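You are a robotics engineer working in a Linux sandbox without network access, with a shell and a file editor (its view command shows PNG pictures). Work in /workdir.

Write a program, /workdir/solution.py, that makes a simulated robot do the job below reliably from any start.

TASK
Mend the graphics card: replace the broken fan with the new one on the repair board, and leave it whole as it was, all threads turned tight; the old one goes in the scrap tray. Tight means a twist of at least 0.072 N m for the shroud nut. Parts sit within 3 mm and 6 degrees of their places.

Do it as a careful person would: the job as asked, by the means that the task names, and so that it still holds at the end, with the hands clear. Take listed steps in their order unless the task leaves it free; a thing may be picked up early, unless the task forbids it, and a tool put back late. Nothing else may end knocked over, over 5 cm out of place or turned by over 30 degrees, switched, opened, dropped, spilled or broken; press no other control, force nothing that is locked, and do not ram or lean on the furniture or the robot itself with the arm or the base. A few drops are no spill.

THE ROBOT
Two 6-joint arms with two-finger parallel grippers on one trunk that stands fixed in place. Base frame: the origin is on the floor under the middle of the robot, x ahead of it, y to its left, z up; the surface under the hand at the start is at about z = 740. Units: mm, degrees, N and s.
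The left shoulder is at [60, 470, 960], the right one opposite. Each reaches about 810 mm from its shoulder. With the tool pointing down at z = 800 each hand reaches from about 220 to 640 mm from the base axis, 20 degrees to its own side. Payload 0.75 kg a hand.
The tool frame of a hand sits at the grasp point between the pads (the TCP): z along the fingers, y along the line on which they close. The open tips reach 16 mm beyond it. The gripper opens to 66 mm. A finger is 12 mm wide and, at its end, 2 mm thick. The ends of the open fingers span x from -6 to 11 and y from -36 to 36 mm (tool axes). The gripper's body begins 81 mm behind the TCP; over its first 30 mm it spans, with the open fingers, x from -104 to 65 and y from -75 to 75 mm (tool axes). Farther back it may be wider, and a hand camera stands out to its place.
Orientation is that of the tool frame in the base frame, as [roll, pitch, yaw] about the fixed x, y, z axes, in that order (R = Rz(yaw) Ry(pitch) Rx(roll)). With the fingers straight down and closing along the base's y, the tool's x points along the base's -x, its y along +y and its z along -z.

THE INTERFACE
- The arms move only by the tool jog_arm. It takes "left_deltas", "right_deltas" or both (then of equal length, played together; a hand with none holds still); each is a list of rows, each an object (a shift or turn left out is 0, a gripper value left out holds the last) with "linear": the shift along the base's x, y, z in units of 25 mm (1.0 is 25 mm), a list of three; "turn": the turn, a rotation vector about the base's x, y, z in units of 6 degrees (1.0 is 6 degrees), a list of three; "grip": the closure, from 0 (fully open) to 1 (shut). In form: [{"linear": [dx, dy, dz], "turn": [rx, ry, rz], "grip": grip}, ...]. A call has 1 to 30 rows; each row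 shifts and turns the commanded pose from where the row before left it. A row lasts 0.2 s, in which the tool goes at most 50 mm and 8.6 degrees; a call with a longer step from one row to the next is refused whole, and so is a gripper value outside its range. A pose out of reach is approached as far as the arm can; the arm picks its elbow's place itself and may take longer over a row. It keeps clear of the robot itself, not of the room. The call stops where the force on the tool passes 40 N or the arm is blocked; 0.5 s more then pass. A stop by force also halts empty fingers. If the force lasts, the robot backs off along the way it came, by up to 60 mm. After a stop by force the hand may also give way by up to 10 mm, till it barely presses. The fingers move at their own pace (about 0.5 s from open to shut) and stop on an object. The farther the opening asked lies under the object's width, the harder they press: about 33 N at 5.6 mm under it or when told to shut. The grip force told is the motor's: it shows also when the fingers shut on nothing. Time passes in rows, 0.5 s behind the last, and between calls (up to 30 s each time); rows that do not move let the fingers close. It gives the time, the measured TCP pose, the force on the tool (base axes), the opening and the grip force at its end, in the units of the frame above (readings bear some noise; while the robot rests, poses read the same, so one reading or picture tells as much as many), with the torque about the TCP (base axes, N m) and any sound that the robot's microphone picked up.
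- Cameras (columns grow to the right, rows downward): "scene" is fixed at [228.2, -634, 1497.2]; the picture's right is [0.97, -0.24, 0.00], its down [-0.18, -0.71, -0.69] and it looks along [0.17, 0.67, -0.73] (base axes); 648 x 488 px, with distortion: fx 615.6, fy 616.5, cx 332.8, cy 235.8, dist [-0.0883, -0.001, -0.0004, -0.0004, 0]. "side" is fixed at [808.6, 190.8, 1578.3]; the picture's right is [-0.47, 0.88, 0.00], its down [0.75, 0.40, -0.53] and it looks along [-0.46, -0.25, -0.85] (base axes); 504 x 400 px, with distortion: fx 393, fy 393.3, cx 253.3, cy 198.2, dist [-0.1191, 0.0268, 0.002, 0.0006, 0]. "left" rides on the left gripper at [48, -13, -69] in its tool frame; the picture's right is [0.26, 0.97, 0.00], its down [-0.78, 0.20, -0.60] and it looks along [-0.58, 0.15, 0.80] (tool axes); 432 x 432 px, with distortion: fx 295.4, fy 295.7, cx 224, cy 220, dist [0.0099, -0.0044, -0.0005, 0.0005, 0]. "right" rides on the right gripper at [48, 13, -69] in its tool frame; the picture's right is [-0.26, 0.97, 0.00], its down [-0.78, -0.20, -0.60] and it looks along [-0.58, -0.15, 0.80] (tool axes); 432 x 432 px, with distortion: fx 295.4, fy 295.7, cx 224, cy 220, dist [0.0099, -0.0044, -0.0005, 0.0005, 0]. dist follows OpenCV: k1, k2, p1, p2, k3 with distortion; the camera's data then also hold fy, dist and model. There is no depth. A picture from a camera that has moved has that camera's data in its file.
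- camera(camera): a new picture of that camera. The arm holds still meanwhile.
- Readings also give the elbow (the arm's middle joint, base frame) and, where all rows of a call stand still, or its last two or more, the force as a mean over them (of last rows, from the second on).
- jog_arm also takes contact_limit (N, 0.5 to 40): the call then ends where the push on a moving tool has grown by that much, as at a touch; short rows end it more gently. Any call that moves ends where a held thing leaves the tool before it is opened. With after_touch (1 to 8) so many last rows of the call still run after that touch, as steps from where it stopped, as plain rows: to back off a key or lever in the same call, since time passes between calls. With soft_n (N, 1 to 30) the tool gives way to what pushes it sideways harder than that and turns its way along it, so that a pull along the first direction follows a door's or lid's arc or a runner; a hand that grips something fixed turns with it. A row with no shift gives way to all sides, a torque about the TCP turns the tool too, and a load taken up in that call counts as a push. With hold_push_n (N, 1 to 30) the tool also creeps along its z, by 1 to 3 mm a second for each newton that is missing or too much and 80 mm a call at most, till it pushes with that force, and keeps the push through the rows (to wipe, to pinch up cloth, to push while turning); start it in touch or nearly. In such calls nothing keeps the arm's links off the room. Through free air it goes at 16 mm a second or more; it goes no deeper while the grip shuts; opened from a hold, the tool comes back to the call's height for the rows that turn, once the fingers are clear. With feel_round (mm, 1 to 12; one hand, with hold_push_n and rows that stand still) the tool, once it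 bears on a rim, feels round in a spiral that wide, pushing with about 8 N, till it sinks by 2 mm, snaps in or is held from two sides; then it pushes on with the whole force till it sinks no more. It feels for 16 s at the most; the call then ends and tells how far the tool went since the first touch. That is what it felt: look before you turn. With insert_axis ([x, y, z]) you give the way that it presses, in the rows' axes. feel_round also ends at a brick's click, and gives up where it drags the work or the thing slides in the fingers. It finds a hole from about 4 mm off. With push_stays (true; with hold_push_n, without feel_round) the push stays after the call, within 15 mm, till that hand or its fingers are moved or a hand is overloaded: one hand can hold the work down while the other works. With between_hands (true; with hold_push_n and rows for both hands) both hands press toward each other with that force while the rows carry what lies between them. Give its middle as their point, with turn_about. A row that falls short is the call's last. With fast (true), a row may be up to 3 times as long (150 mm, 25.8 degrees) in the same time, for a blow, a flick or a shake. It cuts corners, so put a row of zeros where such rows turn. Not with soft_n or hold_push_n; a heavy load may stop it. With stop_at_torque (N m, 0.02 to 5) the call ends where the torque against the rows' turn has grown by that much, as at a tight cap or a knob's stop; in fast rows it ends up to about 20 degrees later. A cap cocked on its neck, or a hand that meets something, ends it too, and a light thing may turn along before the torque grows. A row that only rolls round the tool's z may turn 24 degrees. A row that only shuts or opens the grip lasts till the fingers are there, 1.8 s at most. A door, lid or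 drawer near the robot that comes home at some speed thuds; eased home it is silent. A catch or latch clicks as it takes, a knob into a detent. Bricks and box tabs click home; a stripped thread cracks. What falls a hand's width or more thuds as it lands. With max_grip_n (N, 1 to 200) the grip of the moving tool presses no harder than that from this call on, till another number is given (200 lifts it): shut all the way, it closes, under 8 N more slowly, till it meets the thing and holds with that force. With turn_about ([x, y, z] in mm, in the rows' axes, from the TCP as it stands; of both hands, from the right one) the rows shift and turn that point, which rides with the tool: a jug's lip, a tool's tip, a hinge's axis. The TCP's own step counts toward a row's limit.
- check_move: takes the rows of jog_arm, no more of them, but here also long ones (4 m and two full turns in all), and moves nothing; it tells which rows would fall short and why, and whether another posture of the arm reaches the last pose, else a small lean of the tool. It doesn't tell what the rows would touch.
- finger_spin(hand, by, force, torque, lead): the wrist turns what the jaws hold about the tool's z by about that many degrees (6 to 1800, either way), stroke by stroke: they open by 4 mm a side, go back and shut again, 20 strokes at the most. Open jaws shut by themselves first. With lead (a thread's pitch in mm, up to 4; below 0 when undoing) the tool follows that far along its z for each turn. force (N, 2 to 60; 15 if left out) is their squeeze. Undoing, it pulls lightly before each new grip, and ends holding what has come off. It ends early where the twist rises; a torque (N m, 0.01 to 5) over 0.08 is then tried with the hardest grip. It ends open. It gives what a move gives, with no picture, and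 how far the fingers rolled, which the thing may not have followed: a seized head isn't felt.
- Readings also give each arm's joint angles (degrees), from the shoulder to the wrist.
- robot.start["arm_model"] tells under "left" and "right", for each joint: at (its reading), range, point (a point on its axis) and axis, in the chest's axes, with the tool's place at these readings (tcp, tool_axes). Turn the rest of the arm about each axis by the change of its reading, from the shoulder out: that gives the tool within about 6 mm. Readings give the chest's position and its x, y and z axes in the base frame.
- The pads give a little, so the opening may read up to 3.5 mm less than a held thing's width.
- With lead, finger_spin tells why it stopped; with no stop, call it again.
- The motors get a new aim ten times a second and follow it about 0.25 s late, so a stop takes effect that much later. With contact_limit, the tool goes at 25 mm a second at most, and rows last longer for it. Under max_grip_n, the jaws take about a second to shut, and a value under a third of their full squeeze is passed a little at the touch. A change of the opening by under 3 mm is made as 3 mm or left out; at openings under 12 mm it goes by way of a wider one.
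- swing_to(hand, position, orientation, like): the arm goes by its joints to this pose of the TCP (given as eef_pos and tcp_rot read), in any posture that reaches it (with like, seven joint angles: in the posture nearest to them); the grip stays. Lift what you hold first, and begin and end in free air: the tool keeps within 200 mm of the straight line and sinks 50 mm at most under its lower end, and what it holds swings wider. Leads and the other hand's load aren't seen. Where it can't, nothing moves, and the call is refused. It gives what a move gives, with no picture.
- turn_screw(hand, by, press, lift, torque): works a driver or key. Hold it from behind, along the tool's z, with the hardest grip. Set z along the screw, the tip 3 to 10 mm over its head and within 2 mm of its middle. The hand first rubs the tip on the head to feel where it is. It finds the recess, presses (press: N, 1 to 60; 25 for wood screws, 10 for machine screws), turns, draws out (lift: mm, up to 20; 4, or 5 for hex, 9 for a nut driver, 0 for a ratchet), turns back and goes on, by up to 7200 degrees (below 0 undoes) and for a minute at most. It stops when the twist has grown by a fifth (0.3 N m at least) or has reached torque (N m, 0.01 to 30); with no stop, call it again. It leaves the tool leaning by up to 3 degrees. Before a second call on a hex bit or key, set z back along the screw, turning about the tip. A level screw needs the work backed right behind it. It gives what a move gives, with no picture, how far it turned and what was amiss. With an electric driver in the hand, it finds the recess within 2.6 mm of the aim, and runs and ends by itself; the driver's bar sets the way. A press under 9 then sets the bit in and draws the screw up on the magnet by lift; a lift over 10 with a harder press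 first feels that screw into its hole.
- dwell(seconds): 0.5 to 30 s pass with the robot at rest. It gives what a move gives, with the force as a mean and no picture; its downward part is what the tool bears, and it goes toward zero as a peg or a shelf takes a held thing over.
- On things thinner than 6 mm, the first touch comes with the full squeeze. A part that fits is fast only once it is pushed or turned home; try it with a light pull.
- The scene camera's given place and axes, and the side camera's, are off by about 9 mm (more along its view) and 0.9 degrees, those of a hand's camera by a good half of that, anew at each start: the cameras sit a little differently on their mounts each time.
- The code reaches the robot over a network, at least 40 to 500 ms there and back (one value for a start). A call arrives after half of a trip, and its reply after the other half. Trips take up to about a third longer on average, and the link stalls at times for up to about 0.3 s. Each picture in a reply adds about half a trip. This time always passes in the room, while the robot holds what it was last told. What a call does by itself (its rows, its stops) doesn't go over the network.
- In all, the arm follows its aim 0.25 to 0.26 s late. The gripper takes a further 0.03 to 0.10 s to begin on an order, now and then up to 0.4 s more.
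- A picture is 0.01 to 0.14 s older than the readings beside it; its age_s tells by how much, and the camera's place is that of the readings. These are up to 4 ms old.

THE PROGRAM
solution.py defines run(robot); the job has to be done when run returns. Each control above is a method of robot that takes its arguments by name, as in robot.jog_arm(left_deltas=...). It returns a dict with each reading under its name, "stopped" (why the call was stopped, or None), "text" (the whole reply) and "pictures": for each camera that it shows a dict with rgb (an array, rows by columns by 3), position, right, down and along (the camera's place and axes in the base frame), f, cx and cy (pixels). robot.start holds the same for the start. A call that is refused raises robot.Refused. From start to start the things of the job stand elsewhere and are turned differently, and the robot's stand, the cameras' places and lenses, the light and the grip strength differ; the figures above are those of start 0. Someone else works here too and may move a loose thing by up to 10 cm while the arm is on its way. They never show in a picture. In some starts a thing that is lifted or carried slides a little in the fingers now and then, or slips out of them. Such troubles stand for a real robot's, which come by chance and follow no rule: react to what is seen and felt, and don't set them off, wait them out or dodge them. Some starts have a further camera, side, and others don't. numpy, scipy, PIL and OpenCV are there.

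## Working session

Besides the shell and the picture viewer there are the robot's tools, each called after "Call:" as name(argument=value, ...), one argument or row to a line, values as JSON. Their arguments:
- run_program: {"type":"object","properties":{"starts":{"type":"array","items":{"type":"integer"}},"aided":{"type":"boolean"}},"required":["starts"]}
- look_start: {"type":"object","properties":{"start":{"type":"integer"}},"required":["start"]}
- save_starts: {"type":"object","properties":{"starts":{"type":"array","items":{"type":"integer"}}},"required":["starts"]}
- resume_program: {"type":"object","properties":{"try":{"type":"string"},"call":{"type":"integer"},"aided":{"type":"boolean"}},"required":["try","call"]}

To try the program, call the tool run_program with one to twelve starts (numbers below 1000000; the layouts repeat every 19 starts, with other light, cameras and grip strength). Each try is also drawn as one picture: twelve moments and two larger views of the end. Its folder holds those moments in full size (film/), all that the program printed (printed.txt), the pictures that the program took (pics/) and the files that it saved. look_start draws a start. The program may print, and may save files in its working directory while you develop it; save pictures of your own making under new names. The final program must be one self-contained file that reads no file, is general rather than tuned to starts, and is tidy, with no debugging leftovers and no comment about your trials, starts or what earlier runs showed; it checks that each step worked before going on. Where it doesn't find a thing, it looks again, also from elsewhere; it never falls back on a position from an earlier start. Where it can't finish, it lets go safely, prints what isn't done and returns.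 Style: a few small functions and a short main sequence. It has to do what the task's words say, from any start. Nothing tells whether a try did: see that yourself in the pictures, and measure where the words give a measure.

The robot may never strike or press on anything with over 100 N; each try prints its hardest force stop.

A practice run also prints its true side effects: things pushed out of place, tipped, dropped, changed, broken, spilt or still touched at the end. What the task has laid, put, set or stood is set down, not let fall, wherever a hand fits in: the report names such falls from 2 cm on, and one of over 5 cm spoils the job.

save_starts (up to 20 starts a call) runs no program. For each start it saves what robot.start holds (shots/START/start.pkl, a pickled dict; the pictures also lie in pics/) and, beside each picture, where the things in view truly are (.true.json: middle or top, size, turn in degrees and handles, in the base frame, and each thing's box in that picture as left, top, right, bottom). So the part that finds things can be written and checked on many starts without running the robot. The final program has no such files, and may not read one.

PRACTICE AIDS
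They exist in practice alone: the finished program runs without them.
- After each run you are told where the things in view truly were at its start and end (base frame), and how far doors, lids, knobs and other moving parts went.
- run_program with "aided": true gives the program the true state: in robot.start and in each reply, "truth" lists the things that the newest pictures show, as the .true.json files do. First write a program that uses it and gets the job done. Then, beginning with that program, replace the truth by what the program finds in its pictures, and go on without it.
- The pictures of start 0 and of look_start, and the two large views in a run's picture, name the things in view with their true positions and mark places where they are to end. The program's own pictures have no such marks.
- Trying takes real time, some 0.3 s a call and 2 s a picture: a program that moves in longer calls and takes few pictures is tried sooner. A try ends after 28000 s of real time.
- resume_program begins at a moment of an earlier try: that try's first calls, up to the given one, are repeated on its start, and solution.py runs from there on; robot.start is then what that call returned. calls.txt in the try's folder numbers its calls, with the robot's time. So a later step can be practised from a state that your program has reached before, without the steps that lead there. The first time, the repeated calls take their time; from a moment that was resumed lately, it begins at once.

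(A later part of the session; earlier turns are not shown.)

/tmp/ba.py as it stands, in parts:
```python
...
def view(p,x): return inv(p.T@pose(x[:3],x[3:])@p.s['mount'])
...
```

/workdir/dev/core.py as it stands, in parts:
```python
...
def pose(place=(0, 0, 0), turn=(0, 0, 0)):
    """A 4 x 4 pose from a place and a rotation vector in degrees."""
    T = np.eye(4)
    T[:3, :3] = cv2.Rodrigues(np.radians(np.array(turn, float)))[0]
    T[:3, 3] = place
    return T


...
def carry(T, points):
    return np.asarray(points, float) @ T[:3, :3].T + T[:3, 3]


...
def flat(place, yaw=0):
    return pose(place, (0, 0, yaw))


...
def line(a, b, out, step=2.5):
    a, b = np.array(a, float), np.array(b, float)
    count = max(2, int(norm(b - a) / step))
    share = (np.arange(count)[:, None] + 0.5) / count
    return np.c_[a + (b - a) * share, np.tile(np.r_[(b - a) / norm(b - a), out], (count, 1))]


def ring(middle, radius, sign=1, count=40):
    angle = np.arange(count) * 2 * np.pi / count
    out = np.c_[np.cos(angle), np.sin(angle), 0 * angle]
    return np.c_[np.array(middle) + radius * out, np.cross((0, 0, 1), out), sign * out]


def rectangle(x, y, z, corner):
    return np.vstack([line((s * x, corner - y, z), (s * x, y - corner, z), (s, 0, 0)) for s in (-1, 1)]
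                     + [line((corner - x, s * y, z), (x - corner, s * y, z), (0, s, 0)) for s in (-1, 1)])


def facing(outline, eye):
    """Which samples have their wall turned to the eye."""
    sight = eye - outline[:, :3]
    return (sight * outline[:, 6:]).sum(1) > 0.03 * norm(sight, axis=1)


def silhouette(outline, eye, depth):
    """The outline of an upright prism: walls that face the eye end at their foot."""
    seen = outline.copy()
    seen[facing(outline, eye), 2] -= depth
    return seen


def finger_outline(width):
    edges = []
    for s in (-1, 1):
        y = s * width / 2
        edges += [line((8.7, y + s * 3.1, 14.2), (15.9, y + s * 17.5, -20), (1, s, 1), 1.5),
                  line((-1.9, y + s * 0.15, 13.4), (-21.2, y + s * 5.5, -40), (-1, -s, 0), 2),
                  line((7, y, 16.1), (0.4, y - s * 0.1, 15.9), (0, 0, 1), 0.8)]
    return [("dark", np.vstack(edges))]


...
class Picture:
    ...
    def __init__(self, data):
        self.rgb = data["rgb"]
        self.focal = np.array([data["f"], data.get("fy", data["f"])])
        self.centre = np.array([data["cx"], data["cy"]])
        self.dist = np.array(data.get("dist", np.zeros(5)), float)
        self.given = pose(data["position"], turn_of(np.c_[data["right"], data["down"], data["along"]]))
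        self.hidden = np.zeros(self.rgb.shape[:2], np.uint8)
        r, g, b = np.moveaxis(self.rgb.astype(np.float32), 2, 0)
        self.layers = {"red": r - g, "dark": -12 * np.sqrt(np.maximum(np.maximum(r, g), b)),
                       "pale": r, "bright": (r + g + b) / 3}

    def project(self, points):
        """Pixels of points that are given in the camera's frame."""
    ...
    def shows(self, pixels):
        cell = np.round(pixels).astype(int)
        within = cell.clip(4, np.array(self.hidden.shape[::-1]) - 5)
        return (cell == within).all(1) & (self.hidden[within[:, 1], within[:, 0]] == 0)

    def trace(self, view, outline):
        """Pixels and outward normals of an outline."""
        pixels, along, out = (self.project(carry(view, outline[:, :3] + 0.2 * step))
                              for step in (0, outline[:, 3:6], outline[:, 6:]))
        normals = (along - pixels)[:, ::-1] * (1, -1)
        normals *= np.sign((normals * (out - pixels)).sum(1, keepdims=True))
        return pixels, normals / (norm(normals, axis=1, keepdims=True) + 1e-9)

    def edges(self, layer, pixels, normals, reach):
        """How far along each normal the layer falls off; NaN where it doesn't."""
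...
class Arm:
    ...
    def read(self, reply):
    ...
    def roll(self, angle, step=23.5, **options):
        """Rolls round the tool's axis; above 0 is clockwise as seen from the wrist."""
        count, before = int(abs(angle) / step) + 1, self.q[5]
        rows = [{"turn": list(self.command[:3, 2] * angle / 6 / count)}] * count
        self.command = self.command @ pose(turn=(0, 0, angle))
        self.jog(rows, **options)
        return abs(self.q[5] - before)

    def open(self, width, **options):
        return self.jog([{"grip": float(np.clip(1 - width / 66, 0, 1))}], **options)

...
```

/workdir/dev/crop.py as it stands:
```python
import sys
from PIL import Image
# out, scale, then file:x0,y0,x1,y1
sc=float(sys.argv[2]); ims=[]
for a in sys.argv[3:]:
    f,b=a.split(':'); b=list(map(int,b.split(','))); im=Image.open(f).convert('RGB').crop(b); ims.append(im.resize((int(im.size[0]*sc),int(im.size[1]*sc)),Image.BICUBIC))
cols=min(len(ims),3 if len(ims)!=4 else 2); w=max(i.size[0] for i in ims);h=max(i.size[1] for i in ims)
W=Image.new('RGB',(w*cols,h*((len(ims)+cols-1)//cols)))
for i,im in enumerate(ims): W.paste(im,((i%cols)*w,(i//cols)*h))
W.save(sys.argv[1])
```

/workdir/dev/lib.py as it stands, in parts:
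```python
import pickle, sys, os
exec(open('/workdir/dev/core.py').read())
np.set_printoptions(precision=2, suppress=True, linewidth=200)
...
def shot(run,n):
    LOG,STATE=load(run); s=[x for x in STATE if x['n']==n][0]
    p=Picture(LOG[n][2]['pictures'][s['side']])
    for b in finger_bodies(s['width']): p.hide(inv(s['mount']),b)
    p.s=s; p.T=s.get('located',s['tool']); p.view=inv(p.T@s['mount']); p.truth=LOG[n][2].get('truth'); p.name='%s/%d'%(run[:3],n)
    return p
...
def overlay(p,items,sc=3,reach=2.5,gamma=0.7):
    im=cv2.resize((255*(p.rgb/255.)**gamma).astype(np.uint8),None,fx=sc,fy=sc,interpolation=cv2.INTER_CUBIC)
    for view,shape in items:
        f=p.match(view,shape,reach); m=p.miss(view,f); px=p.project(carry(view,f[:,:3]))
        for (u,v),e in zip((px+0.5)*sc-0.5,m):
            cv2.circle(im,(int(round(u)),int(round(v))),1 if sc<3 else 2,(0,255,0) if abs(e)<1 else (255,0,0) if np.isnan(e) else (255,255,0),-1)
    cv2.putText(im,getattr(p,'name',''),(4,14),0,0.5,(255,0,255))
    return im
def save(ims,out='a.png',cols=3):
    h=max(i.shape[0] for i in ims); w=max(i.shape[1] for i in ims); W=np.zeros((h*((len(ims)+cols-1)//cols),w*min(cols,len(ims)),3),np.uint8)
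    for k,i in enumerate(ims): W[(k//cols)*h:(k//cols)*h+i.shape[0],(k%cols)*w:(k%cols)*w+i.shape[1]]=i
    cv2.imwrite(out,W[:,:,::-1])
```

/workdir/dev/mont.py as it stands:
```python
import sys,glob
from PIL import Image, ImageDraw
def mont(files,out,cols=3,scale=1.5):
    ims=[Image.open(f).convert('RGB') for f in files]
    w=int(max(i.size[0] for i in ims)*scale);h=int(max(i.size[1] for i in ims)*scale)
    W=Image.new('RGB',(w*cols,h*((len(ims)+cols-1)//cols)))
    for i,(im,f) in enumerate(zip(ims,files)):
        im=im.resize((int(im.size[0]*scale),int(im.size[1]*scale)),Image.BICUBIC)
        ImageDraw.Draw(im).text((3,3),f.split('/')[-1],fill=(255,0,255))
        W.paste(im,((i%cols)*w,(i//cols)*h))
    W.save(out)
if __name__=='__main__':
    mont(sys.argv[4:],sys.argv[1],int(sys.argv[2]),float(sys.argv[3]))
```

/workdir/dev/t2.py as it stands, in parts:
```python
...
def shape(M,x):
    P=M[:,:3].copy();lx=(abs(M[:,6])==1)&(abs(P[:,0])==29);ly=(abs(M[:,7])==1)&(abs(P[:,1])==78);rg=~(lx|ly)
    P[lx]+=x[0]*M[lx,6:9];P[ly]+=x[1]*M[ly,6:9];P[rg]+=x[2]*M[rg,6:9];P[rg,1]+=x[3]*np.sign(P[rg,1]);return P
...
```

View /workdir/a.png

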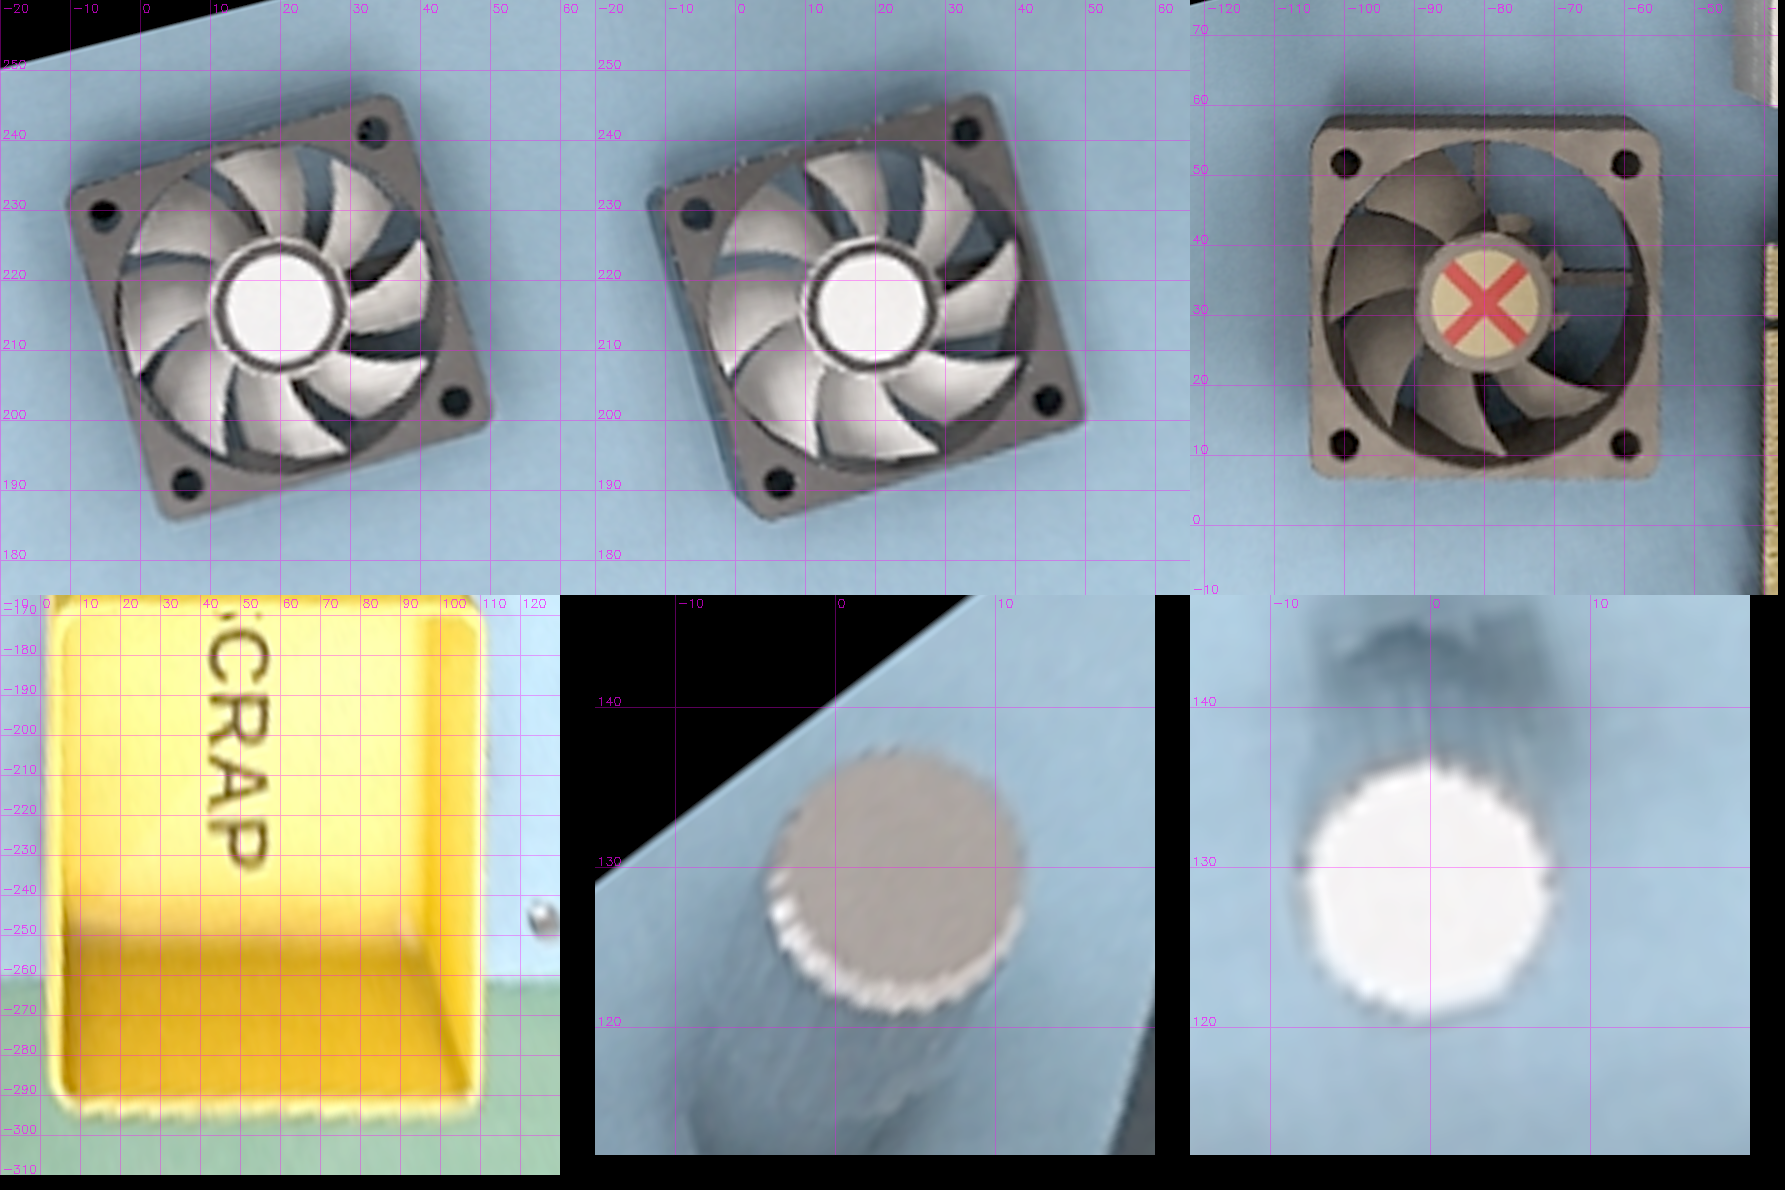

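```bash
cd /workdir && R=runs/013_start9; python3 dev/crop.py a.png 4 $R/n074.png:140,120,290,270 $R/n076.png:140,120,290,270 $R/n078.png:140,120,290,270 $R/n177.png:140,120,290,270 $R/n186.png:140,120,290,270 $R/n016.png:140,120,290,270; python3 dev/mont.py b.png 7 0.62 $(for n in 0 1 2 3 4 5 6 7 8 9 10 11 12 13 14 15 16 17 18; do echo shots/$n/pics/000_left.png; done) shots/11/pics/000_right.png shots/2/pics/000_right.png
```

```text
(no output)
```

View /workdir/a.png

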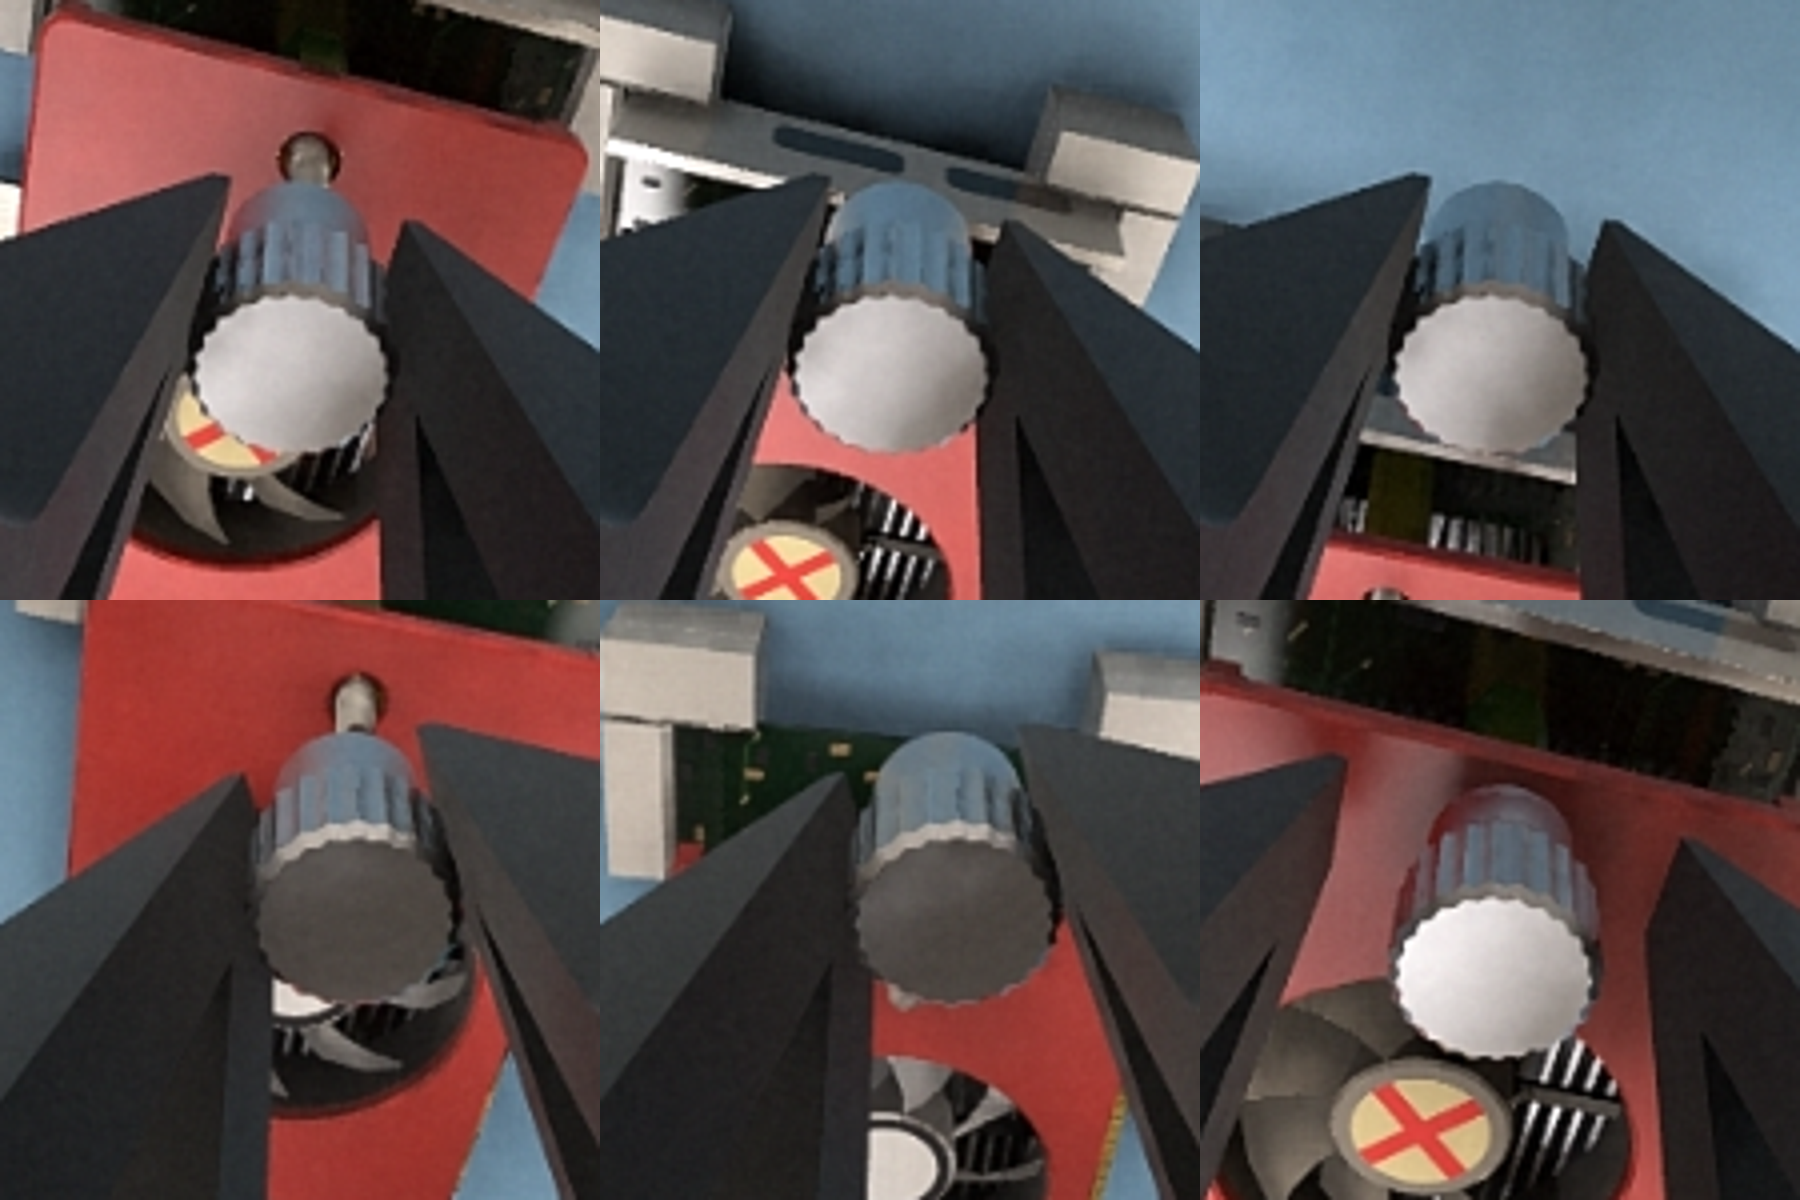

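View /workdir/b.png

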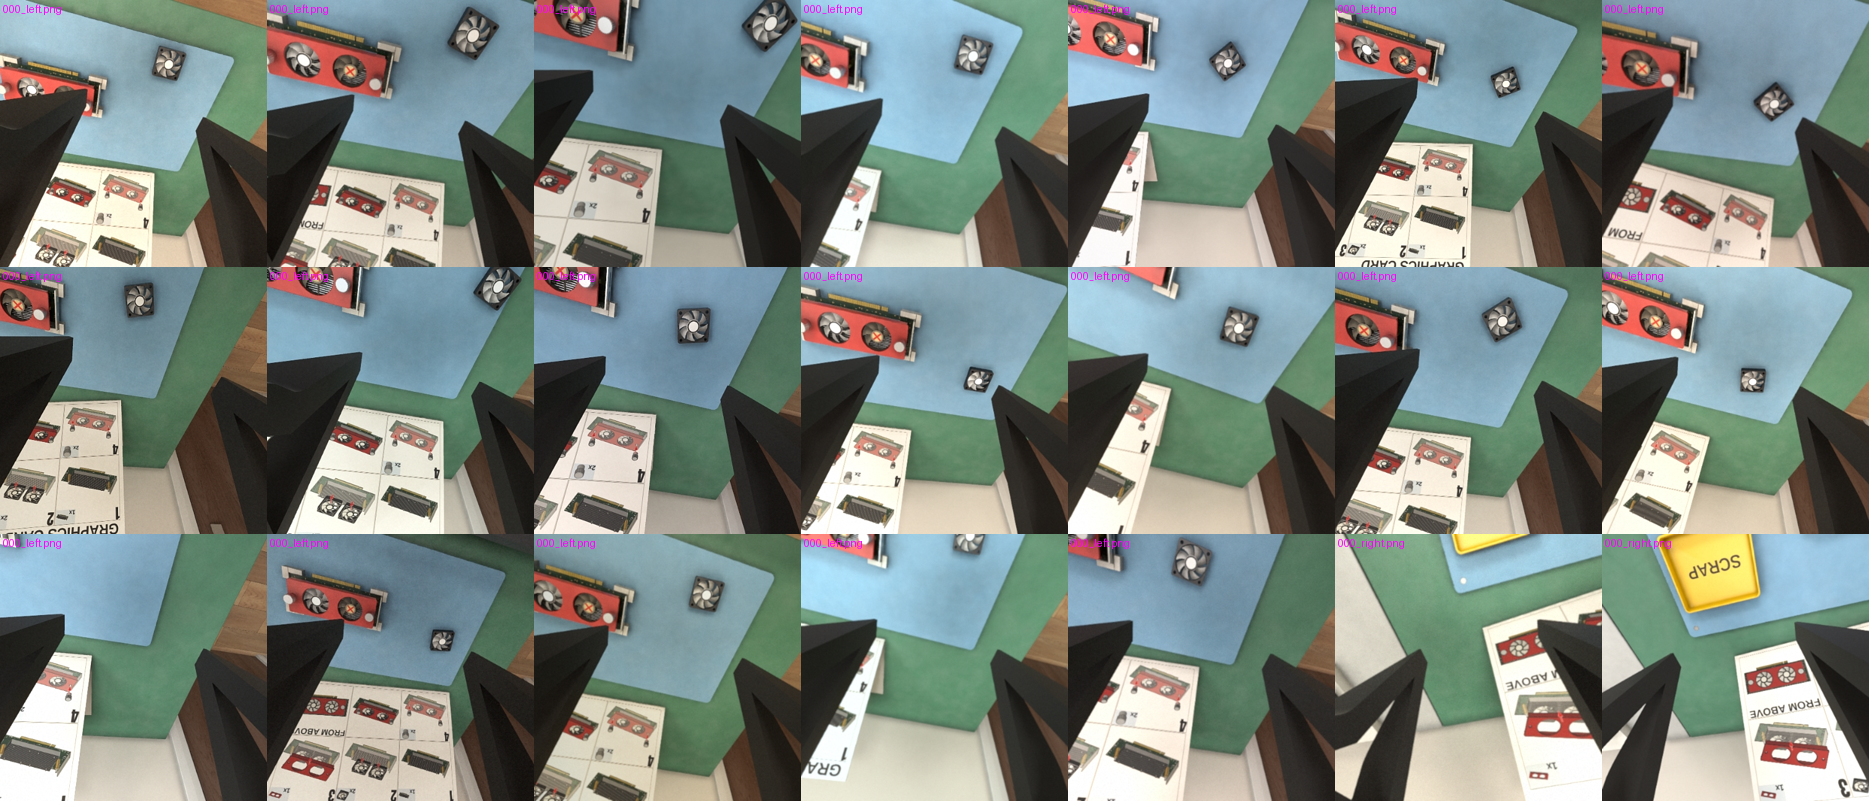

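```bash
cd /workdir && cp dev/core.py dev/core_v1.py && python3 - <<'EOF'
s=open('dev/core.py').read()
s=s.replace('''def facing(outline, eye):''','''def hexagon(middle, radius):
    corners = ring(middle, radius, count=6)[:, :3]
    return np.vstack([line(0.85 * a + 0.15 * b, 0.15 * a + 0.85 * b, (a + b) / 2 - middle, 0.8)
                      for a, b in zip(corners, np.roll(corners, 1, 0))])


def facing(outline, eye):''')
s=s.replace('''def finger_outline(width):''','''# A shape gives, for an eye's place, a thing's outlines, each with the picture layer in which the thing stands out.

def shroud_shape(eye):
    outline = np.vstack([rectangle(29.05, 78.1, 13, 4)] + [ring((0, y, 13), 22.85, -1) for y in (-31, 31)])
    return [("red", outline[~facing(outline, eye)])]


def fan_shape(eye):
    holes = [ring((x, y, 12), 2.15, count=12) for x in (-20, 20) for y in (-20, 20)]
    return [("dark", np.vstack(holes + [silhouette(rectangle(25, 25, 12, 4), eye, 12)])),
            ("pale", ring((0, 0, 11.65), 7.6, count=32))]


def nut_shape(eye):
    foot = ring((0, 0, 0), 6.8)
    return [("warm", ring((0, 0, 19.3), 7.9)), ("cool", foot[facing(foot, eye)])]


def tray_shape(eye):
    return [("warm", silhouette(rectangle(55, 65, 25, 8), eye, 25))]


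def card_shape(eye):
    contacts = rectangle(2.9, 43.9, 11.7, 0.5) + np.r_[-37.2, -2.5, np.zeros(7)]
    return [("warm", np.vstack([contacts] + [hexagon((0, y, 38.5), 4.68) for y in (-69, 69)]))]


def finger_outline(width):''')
s=s.replace('''self.layers = {"red": r - g, "dark": -12 * np.sqrt(np.maximum(np.maximum(r, g), b)),
                       "pale": r, "bright": (r + g + b) / 3}''','''self.layers = {"red": r - g, "cool": g - r, "warm": r - b, "pale": r,
                       "dark": -12 * np.sqrt(np.maximum(np.maximum(r, g), b))}''')
open('dev/core.py','w').write(s)
EOF
cat > /tmp/ba2.py <<'EOF'
exec(open('/workdir/dev/lib.py').read())
import scipy.optimize as so
# nut dimensions from nuts on their studs; fan silhouette from fans on the mat
def gen(pics,shape,v0,poses,spread,tag):
    v=np.array(v0,float); X=np.zeros((len(pics),6))
    for reach in (5,3.5,2.5,2,2):
        obs=[]; 
        for p,T,x in zip(pics,poses,X):
            V=p.view@T@pose(x[:3],x[3:]); o=[]
            for layer,out,ok in shape(v,inv(V)[:3,3]):
                px,nr=p.trace(V,out); ok=ok&p.shows(px); off=p.edges(layer,px,nr,reach); off[~ok]=np.nan; o.append(np.c_[px+off[:,None]*nr,nr])
            obs.append(np.vstack(o))
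        eyes=[inv(p.view@T)[:3,3] for p,T in zip(pics,poses)]
        def res(z,full=False):
            vv=z[:len(v)]; XX=z[len(v):].reshape(-1,6)
            r=[((o[:,:2]-p.project(carry(p.view@T@pose(x[:3],x[3:]),np.vstack([s[1][:,:3] for s in shape(vv,e)]))))*o[:,2:]).sum(1) for p,T,x,o,e in zip(pics,poses,XX,obs,eyes)]
            if full: return r
            return np.r_[np.nan_to_num(np.concatenate(r)),(vv-v0)/5,(XX/spread).ravel()*0.5]
        z=so.least_squares(res,np.r_[v,X.ravel()],loss='cauchy',f_scale=reach/4,max_nfev=15).x; v=z[:len(v)]; X=z[len(v):].reshape(-1,6)
    print(tag,v)
    for p,x,r in zip(pics,X,res(z,True)): print('  ',p.name,x,np.isfinite(r).sum(),(np.abs(r)<1).sum(),'rms %.2f'%np.sqrt(np.mean(r[np.abs(r)<1]**2)))
    return [overlay(p,[(p.view@T@pose(x[:3],x[3:]),lambda eye:[(l,o[k]) for l,o,k in shape(v,eye)])],4) for p,T,x in zip(pics,poses,X)],[p.project(carry(p.view@T,[[0,0,10]]))[0] for p,T in zip(pics,poses)]
def nut(v,eye):
    foot=ring((0,0,0),v[2]); top=ring((0,0,v[1]),v[0])
    return [('warm',top,np.ones(40,bool)),('cool',foot,facing(ring((0,0,0),6.8),eye))]
R='013_start9'
pics=[shot(R,n) for n in (85,87,207,216,273,278,266)]
for p in pics: p.hidden[:]=0
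poses=[flat((1.75+.6,128.6,0))]*2+[flat((-.3,-130.5,0))]*2+[flat((3.5,129,0)),flat((3.5,129,0)),flat((0,-131,0))]
a,c=gen(pics,lambda v,e:nut(v,e)[:1],(7.9,19.3,6.8),poses,(3,3,0.3,.1,.1,.1),'mat')
pics=[shot(R,n) for n in (10,14,16,98,101,103)]
b,d=gen(pics,lambda v,e:nut(v,e)[1:],(7.9,19.3,6.8),[flat((0,69,41))]*3+[flat((0,-69,41))]*3,(.2,.2,0.1,.1,.1,.1),'foot')
def cr(i,c): 
    x,y=(c*4).astype(int); return np.pad(i,((200,200),(200,200),(0,0)))[y:y+400,x:x+400]
save([cr(i,k) for i,k in zip(a+b,c+d)],'a.png',5)
def fan(v,eye):
    holes=np.vstack([ring((x,y,12),2.15,count=12) for x in (-20,20) for y in (-20,20)])
    o=rectangle(25,25,12,4); f=facing(o,eye); o[:,:3]+=o[:,6:]*np.where(f,v[1],v[0])[:,None]; o[f,2]-=12
    return [('dark',holes,np.ones(48,bool)),('dark',o,np.ones(len(o),bool)),('pale',ring((0,0,11.65),7.6,count=32),np.ones(32,bool))]
R='015_start9'
pics=[shot(R,n) for n in (328,330,309,313,305)]
gen(pics,fan,(0,0),[flat((19.5,216,0),17)]*2+[flat((-80,32,0))]*2+[flat((-79.6,31.1,4.6))],(3,3,2,.5,.5,3),'fan')
EOF
python3 /tmp/ba2.py
```

```text
mat [ 7.91 19.63  6.8 ]
   013/85 [-0.44  0.25  0.13 -0.02  0.   -0.  ] 40 39 rms 0.27
   013/87 [-0.26  0.04  0.03 -0.    0.   -0.  ] 40 39 rms 0.25
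   013/207 [ 0.58 -0.82 -0.03  0.    0.    0.  ] 40 38 rms 0.29
   013/216 [ 0.47 -0.68 -0.33 -0.    0.    0.  ] 40 40 rms 0.24
   013/273 [-0.16 -1.07  1.71  0.02 -0.01 -0.  ] 40 40 rms 0.20
   013/278 [-0.54 -0.43 -0.02  0.01 -0.    0.  ] 40 40 rms 0.19
   013/266 [-1.36 -0.5   0.02 -0.01  0.    0.  ] 40 40 rms 0.13
foot [ 7.9  19.3   6.08]
   013/10 [ 0.21 -0.03  0.   -0.   -0.   -0.  ] 14 13 rms 0.44
   013/14 [ 0.11  0.15 -0.01 -0.    0.   -0.  ] 14 12 rms 0.32
   013/16 [-0.05  0.31 -0.01 -0.    0.    0.  ] 8 7 rms 0.13
   013/98 [ 0.01  0.03  0.   -0.    0.   -0.  ] 16 12 rms 0.21
   013/101 [ 0.08 -0.24 -0.01  0.   -0.    0.  ] 16 14 rms 0.31
   013/103 [ 0.   -0.13 -0.01  0.   -0.    0.  ] 10 10 rms 0.17
fan [ 0.11 -0.06]
   015/328 [ 0.46 -0.17  0.28  0.   -0.23  0.17] 144 142 rms 0.23
   015/330 [ 0.04  0.12  0.37  0.09 -0.   -0.01] 144 143 rms 0.22
   015/309 [ 0.04 -0.12  0.73  0.32  0.01 -0.16] 131 130 rms 0.27
   015/313 [-0.17  1.95 -0.25  0.13 -0.   -0.23] 142 141 rms 0.24
   015/305 [ 0.01 -0.03  0.84  0.39 -0.12 -0.36] 122 121 rms 0.26
```

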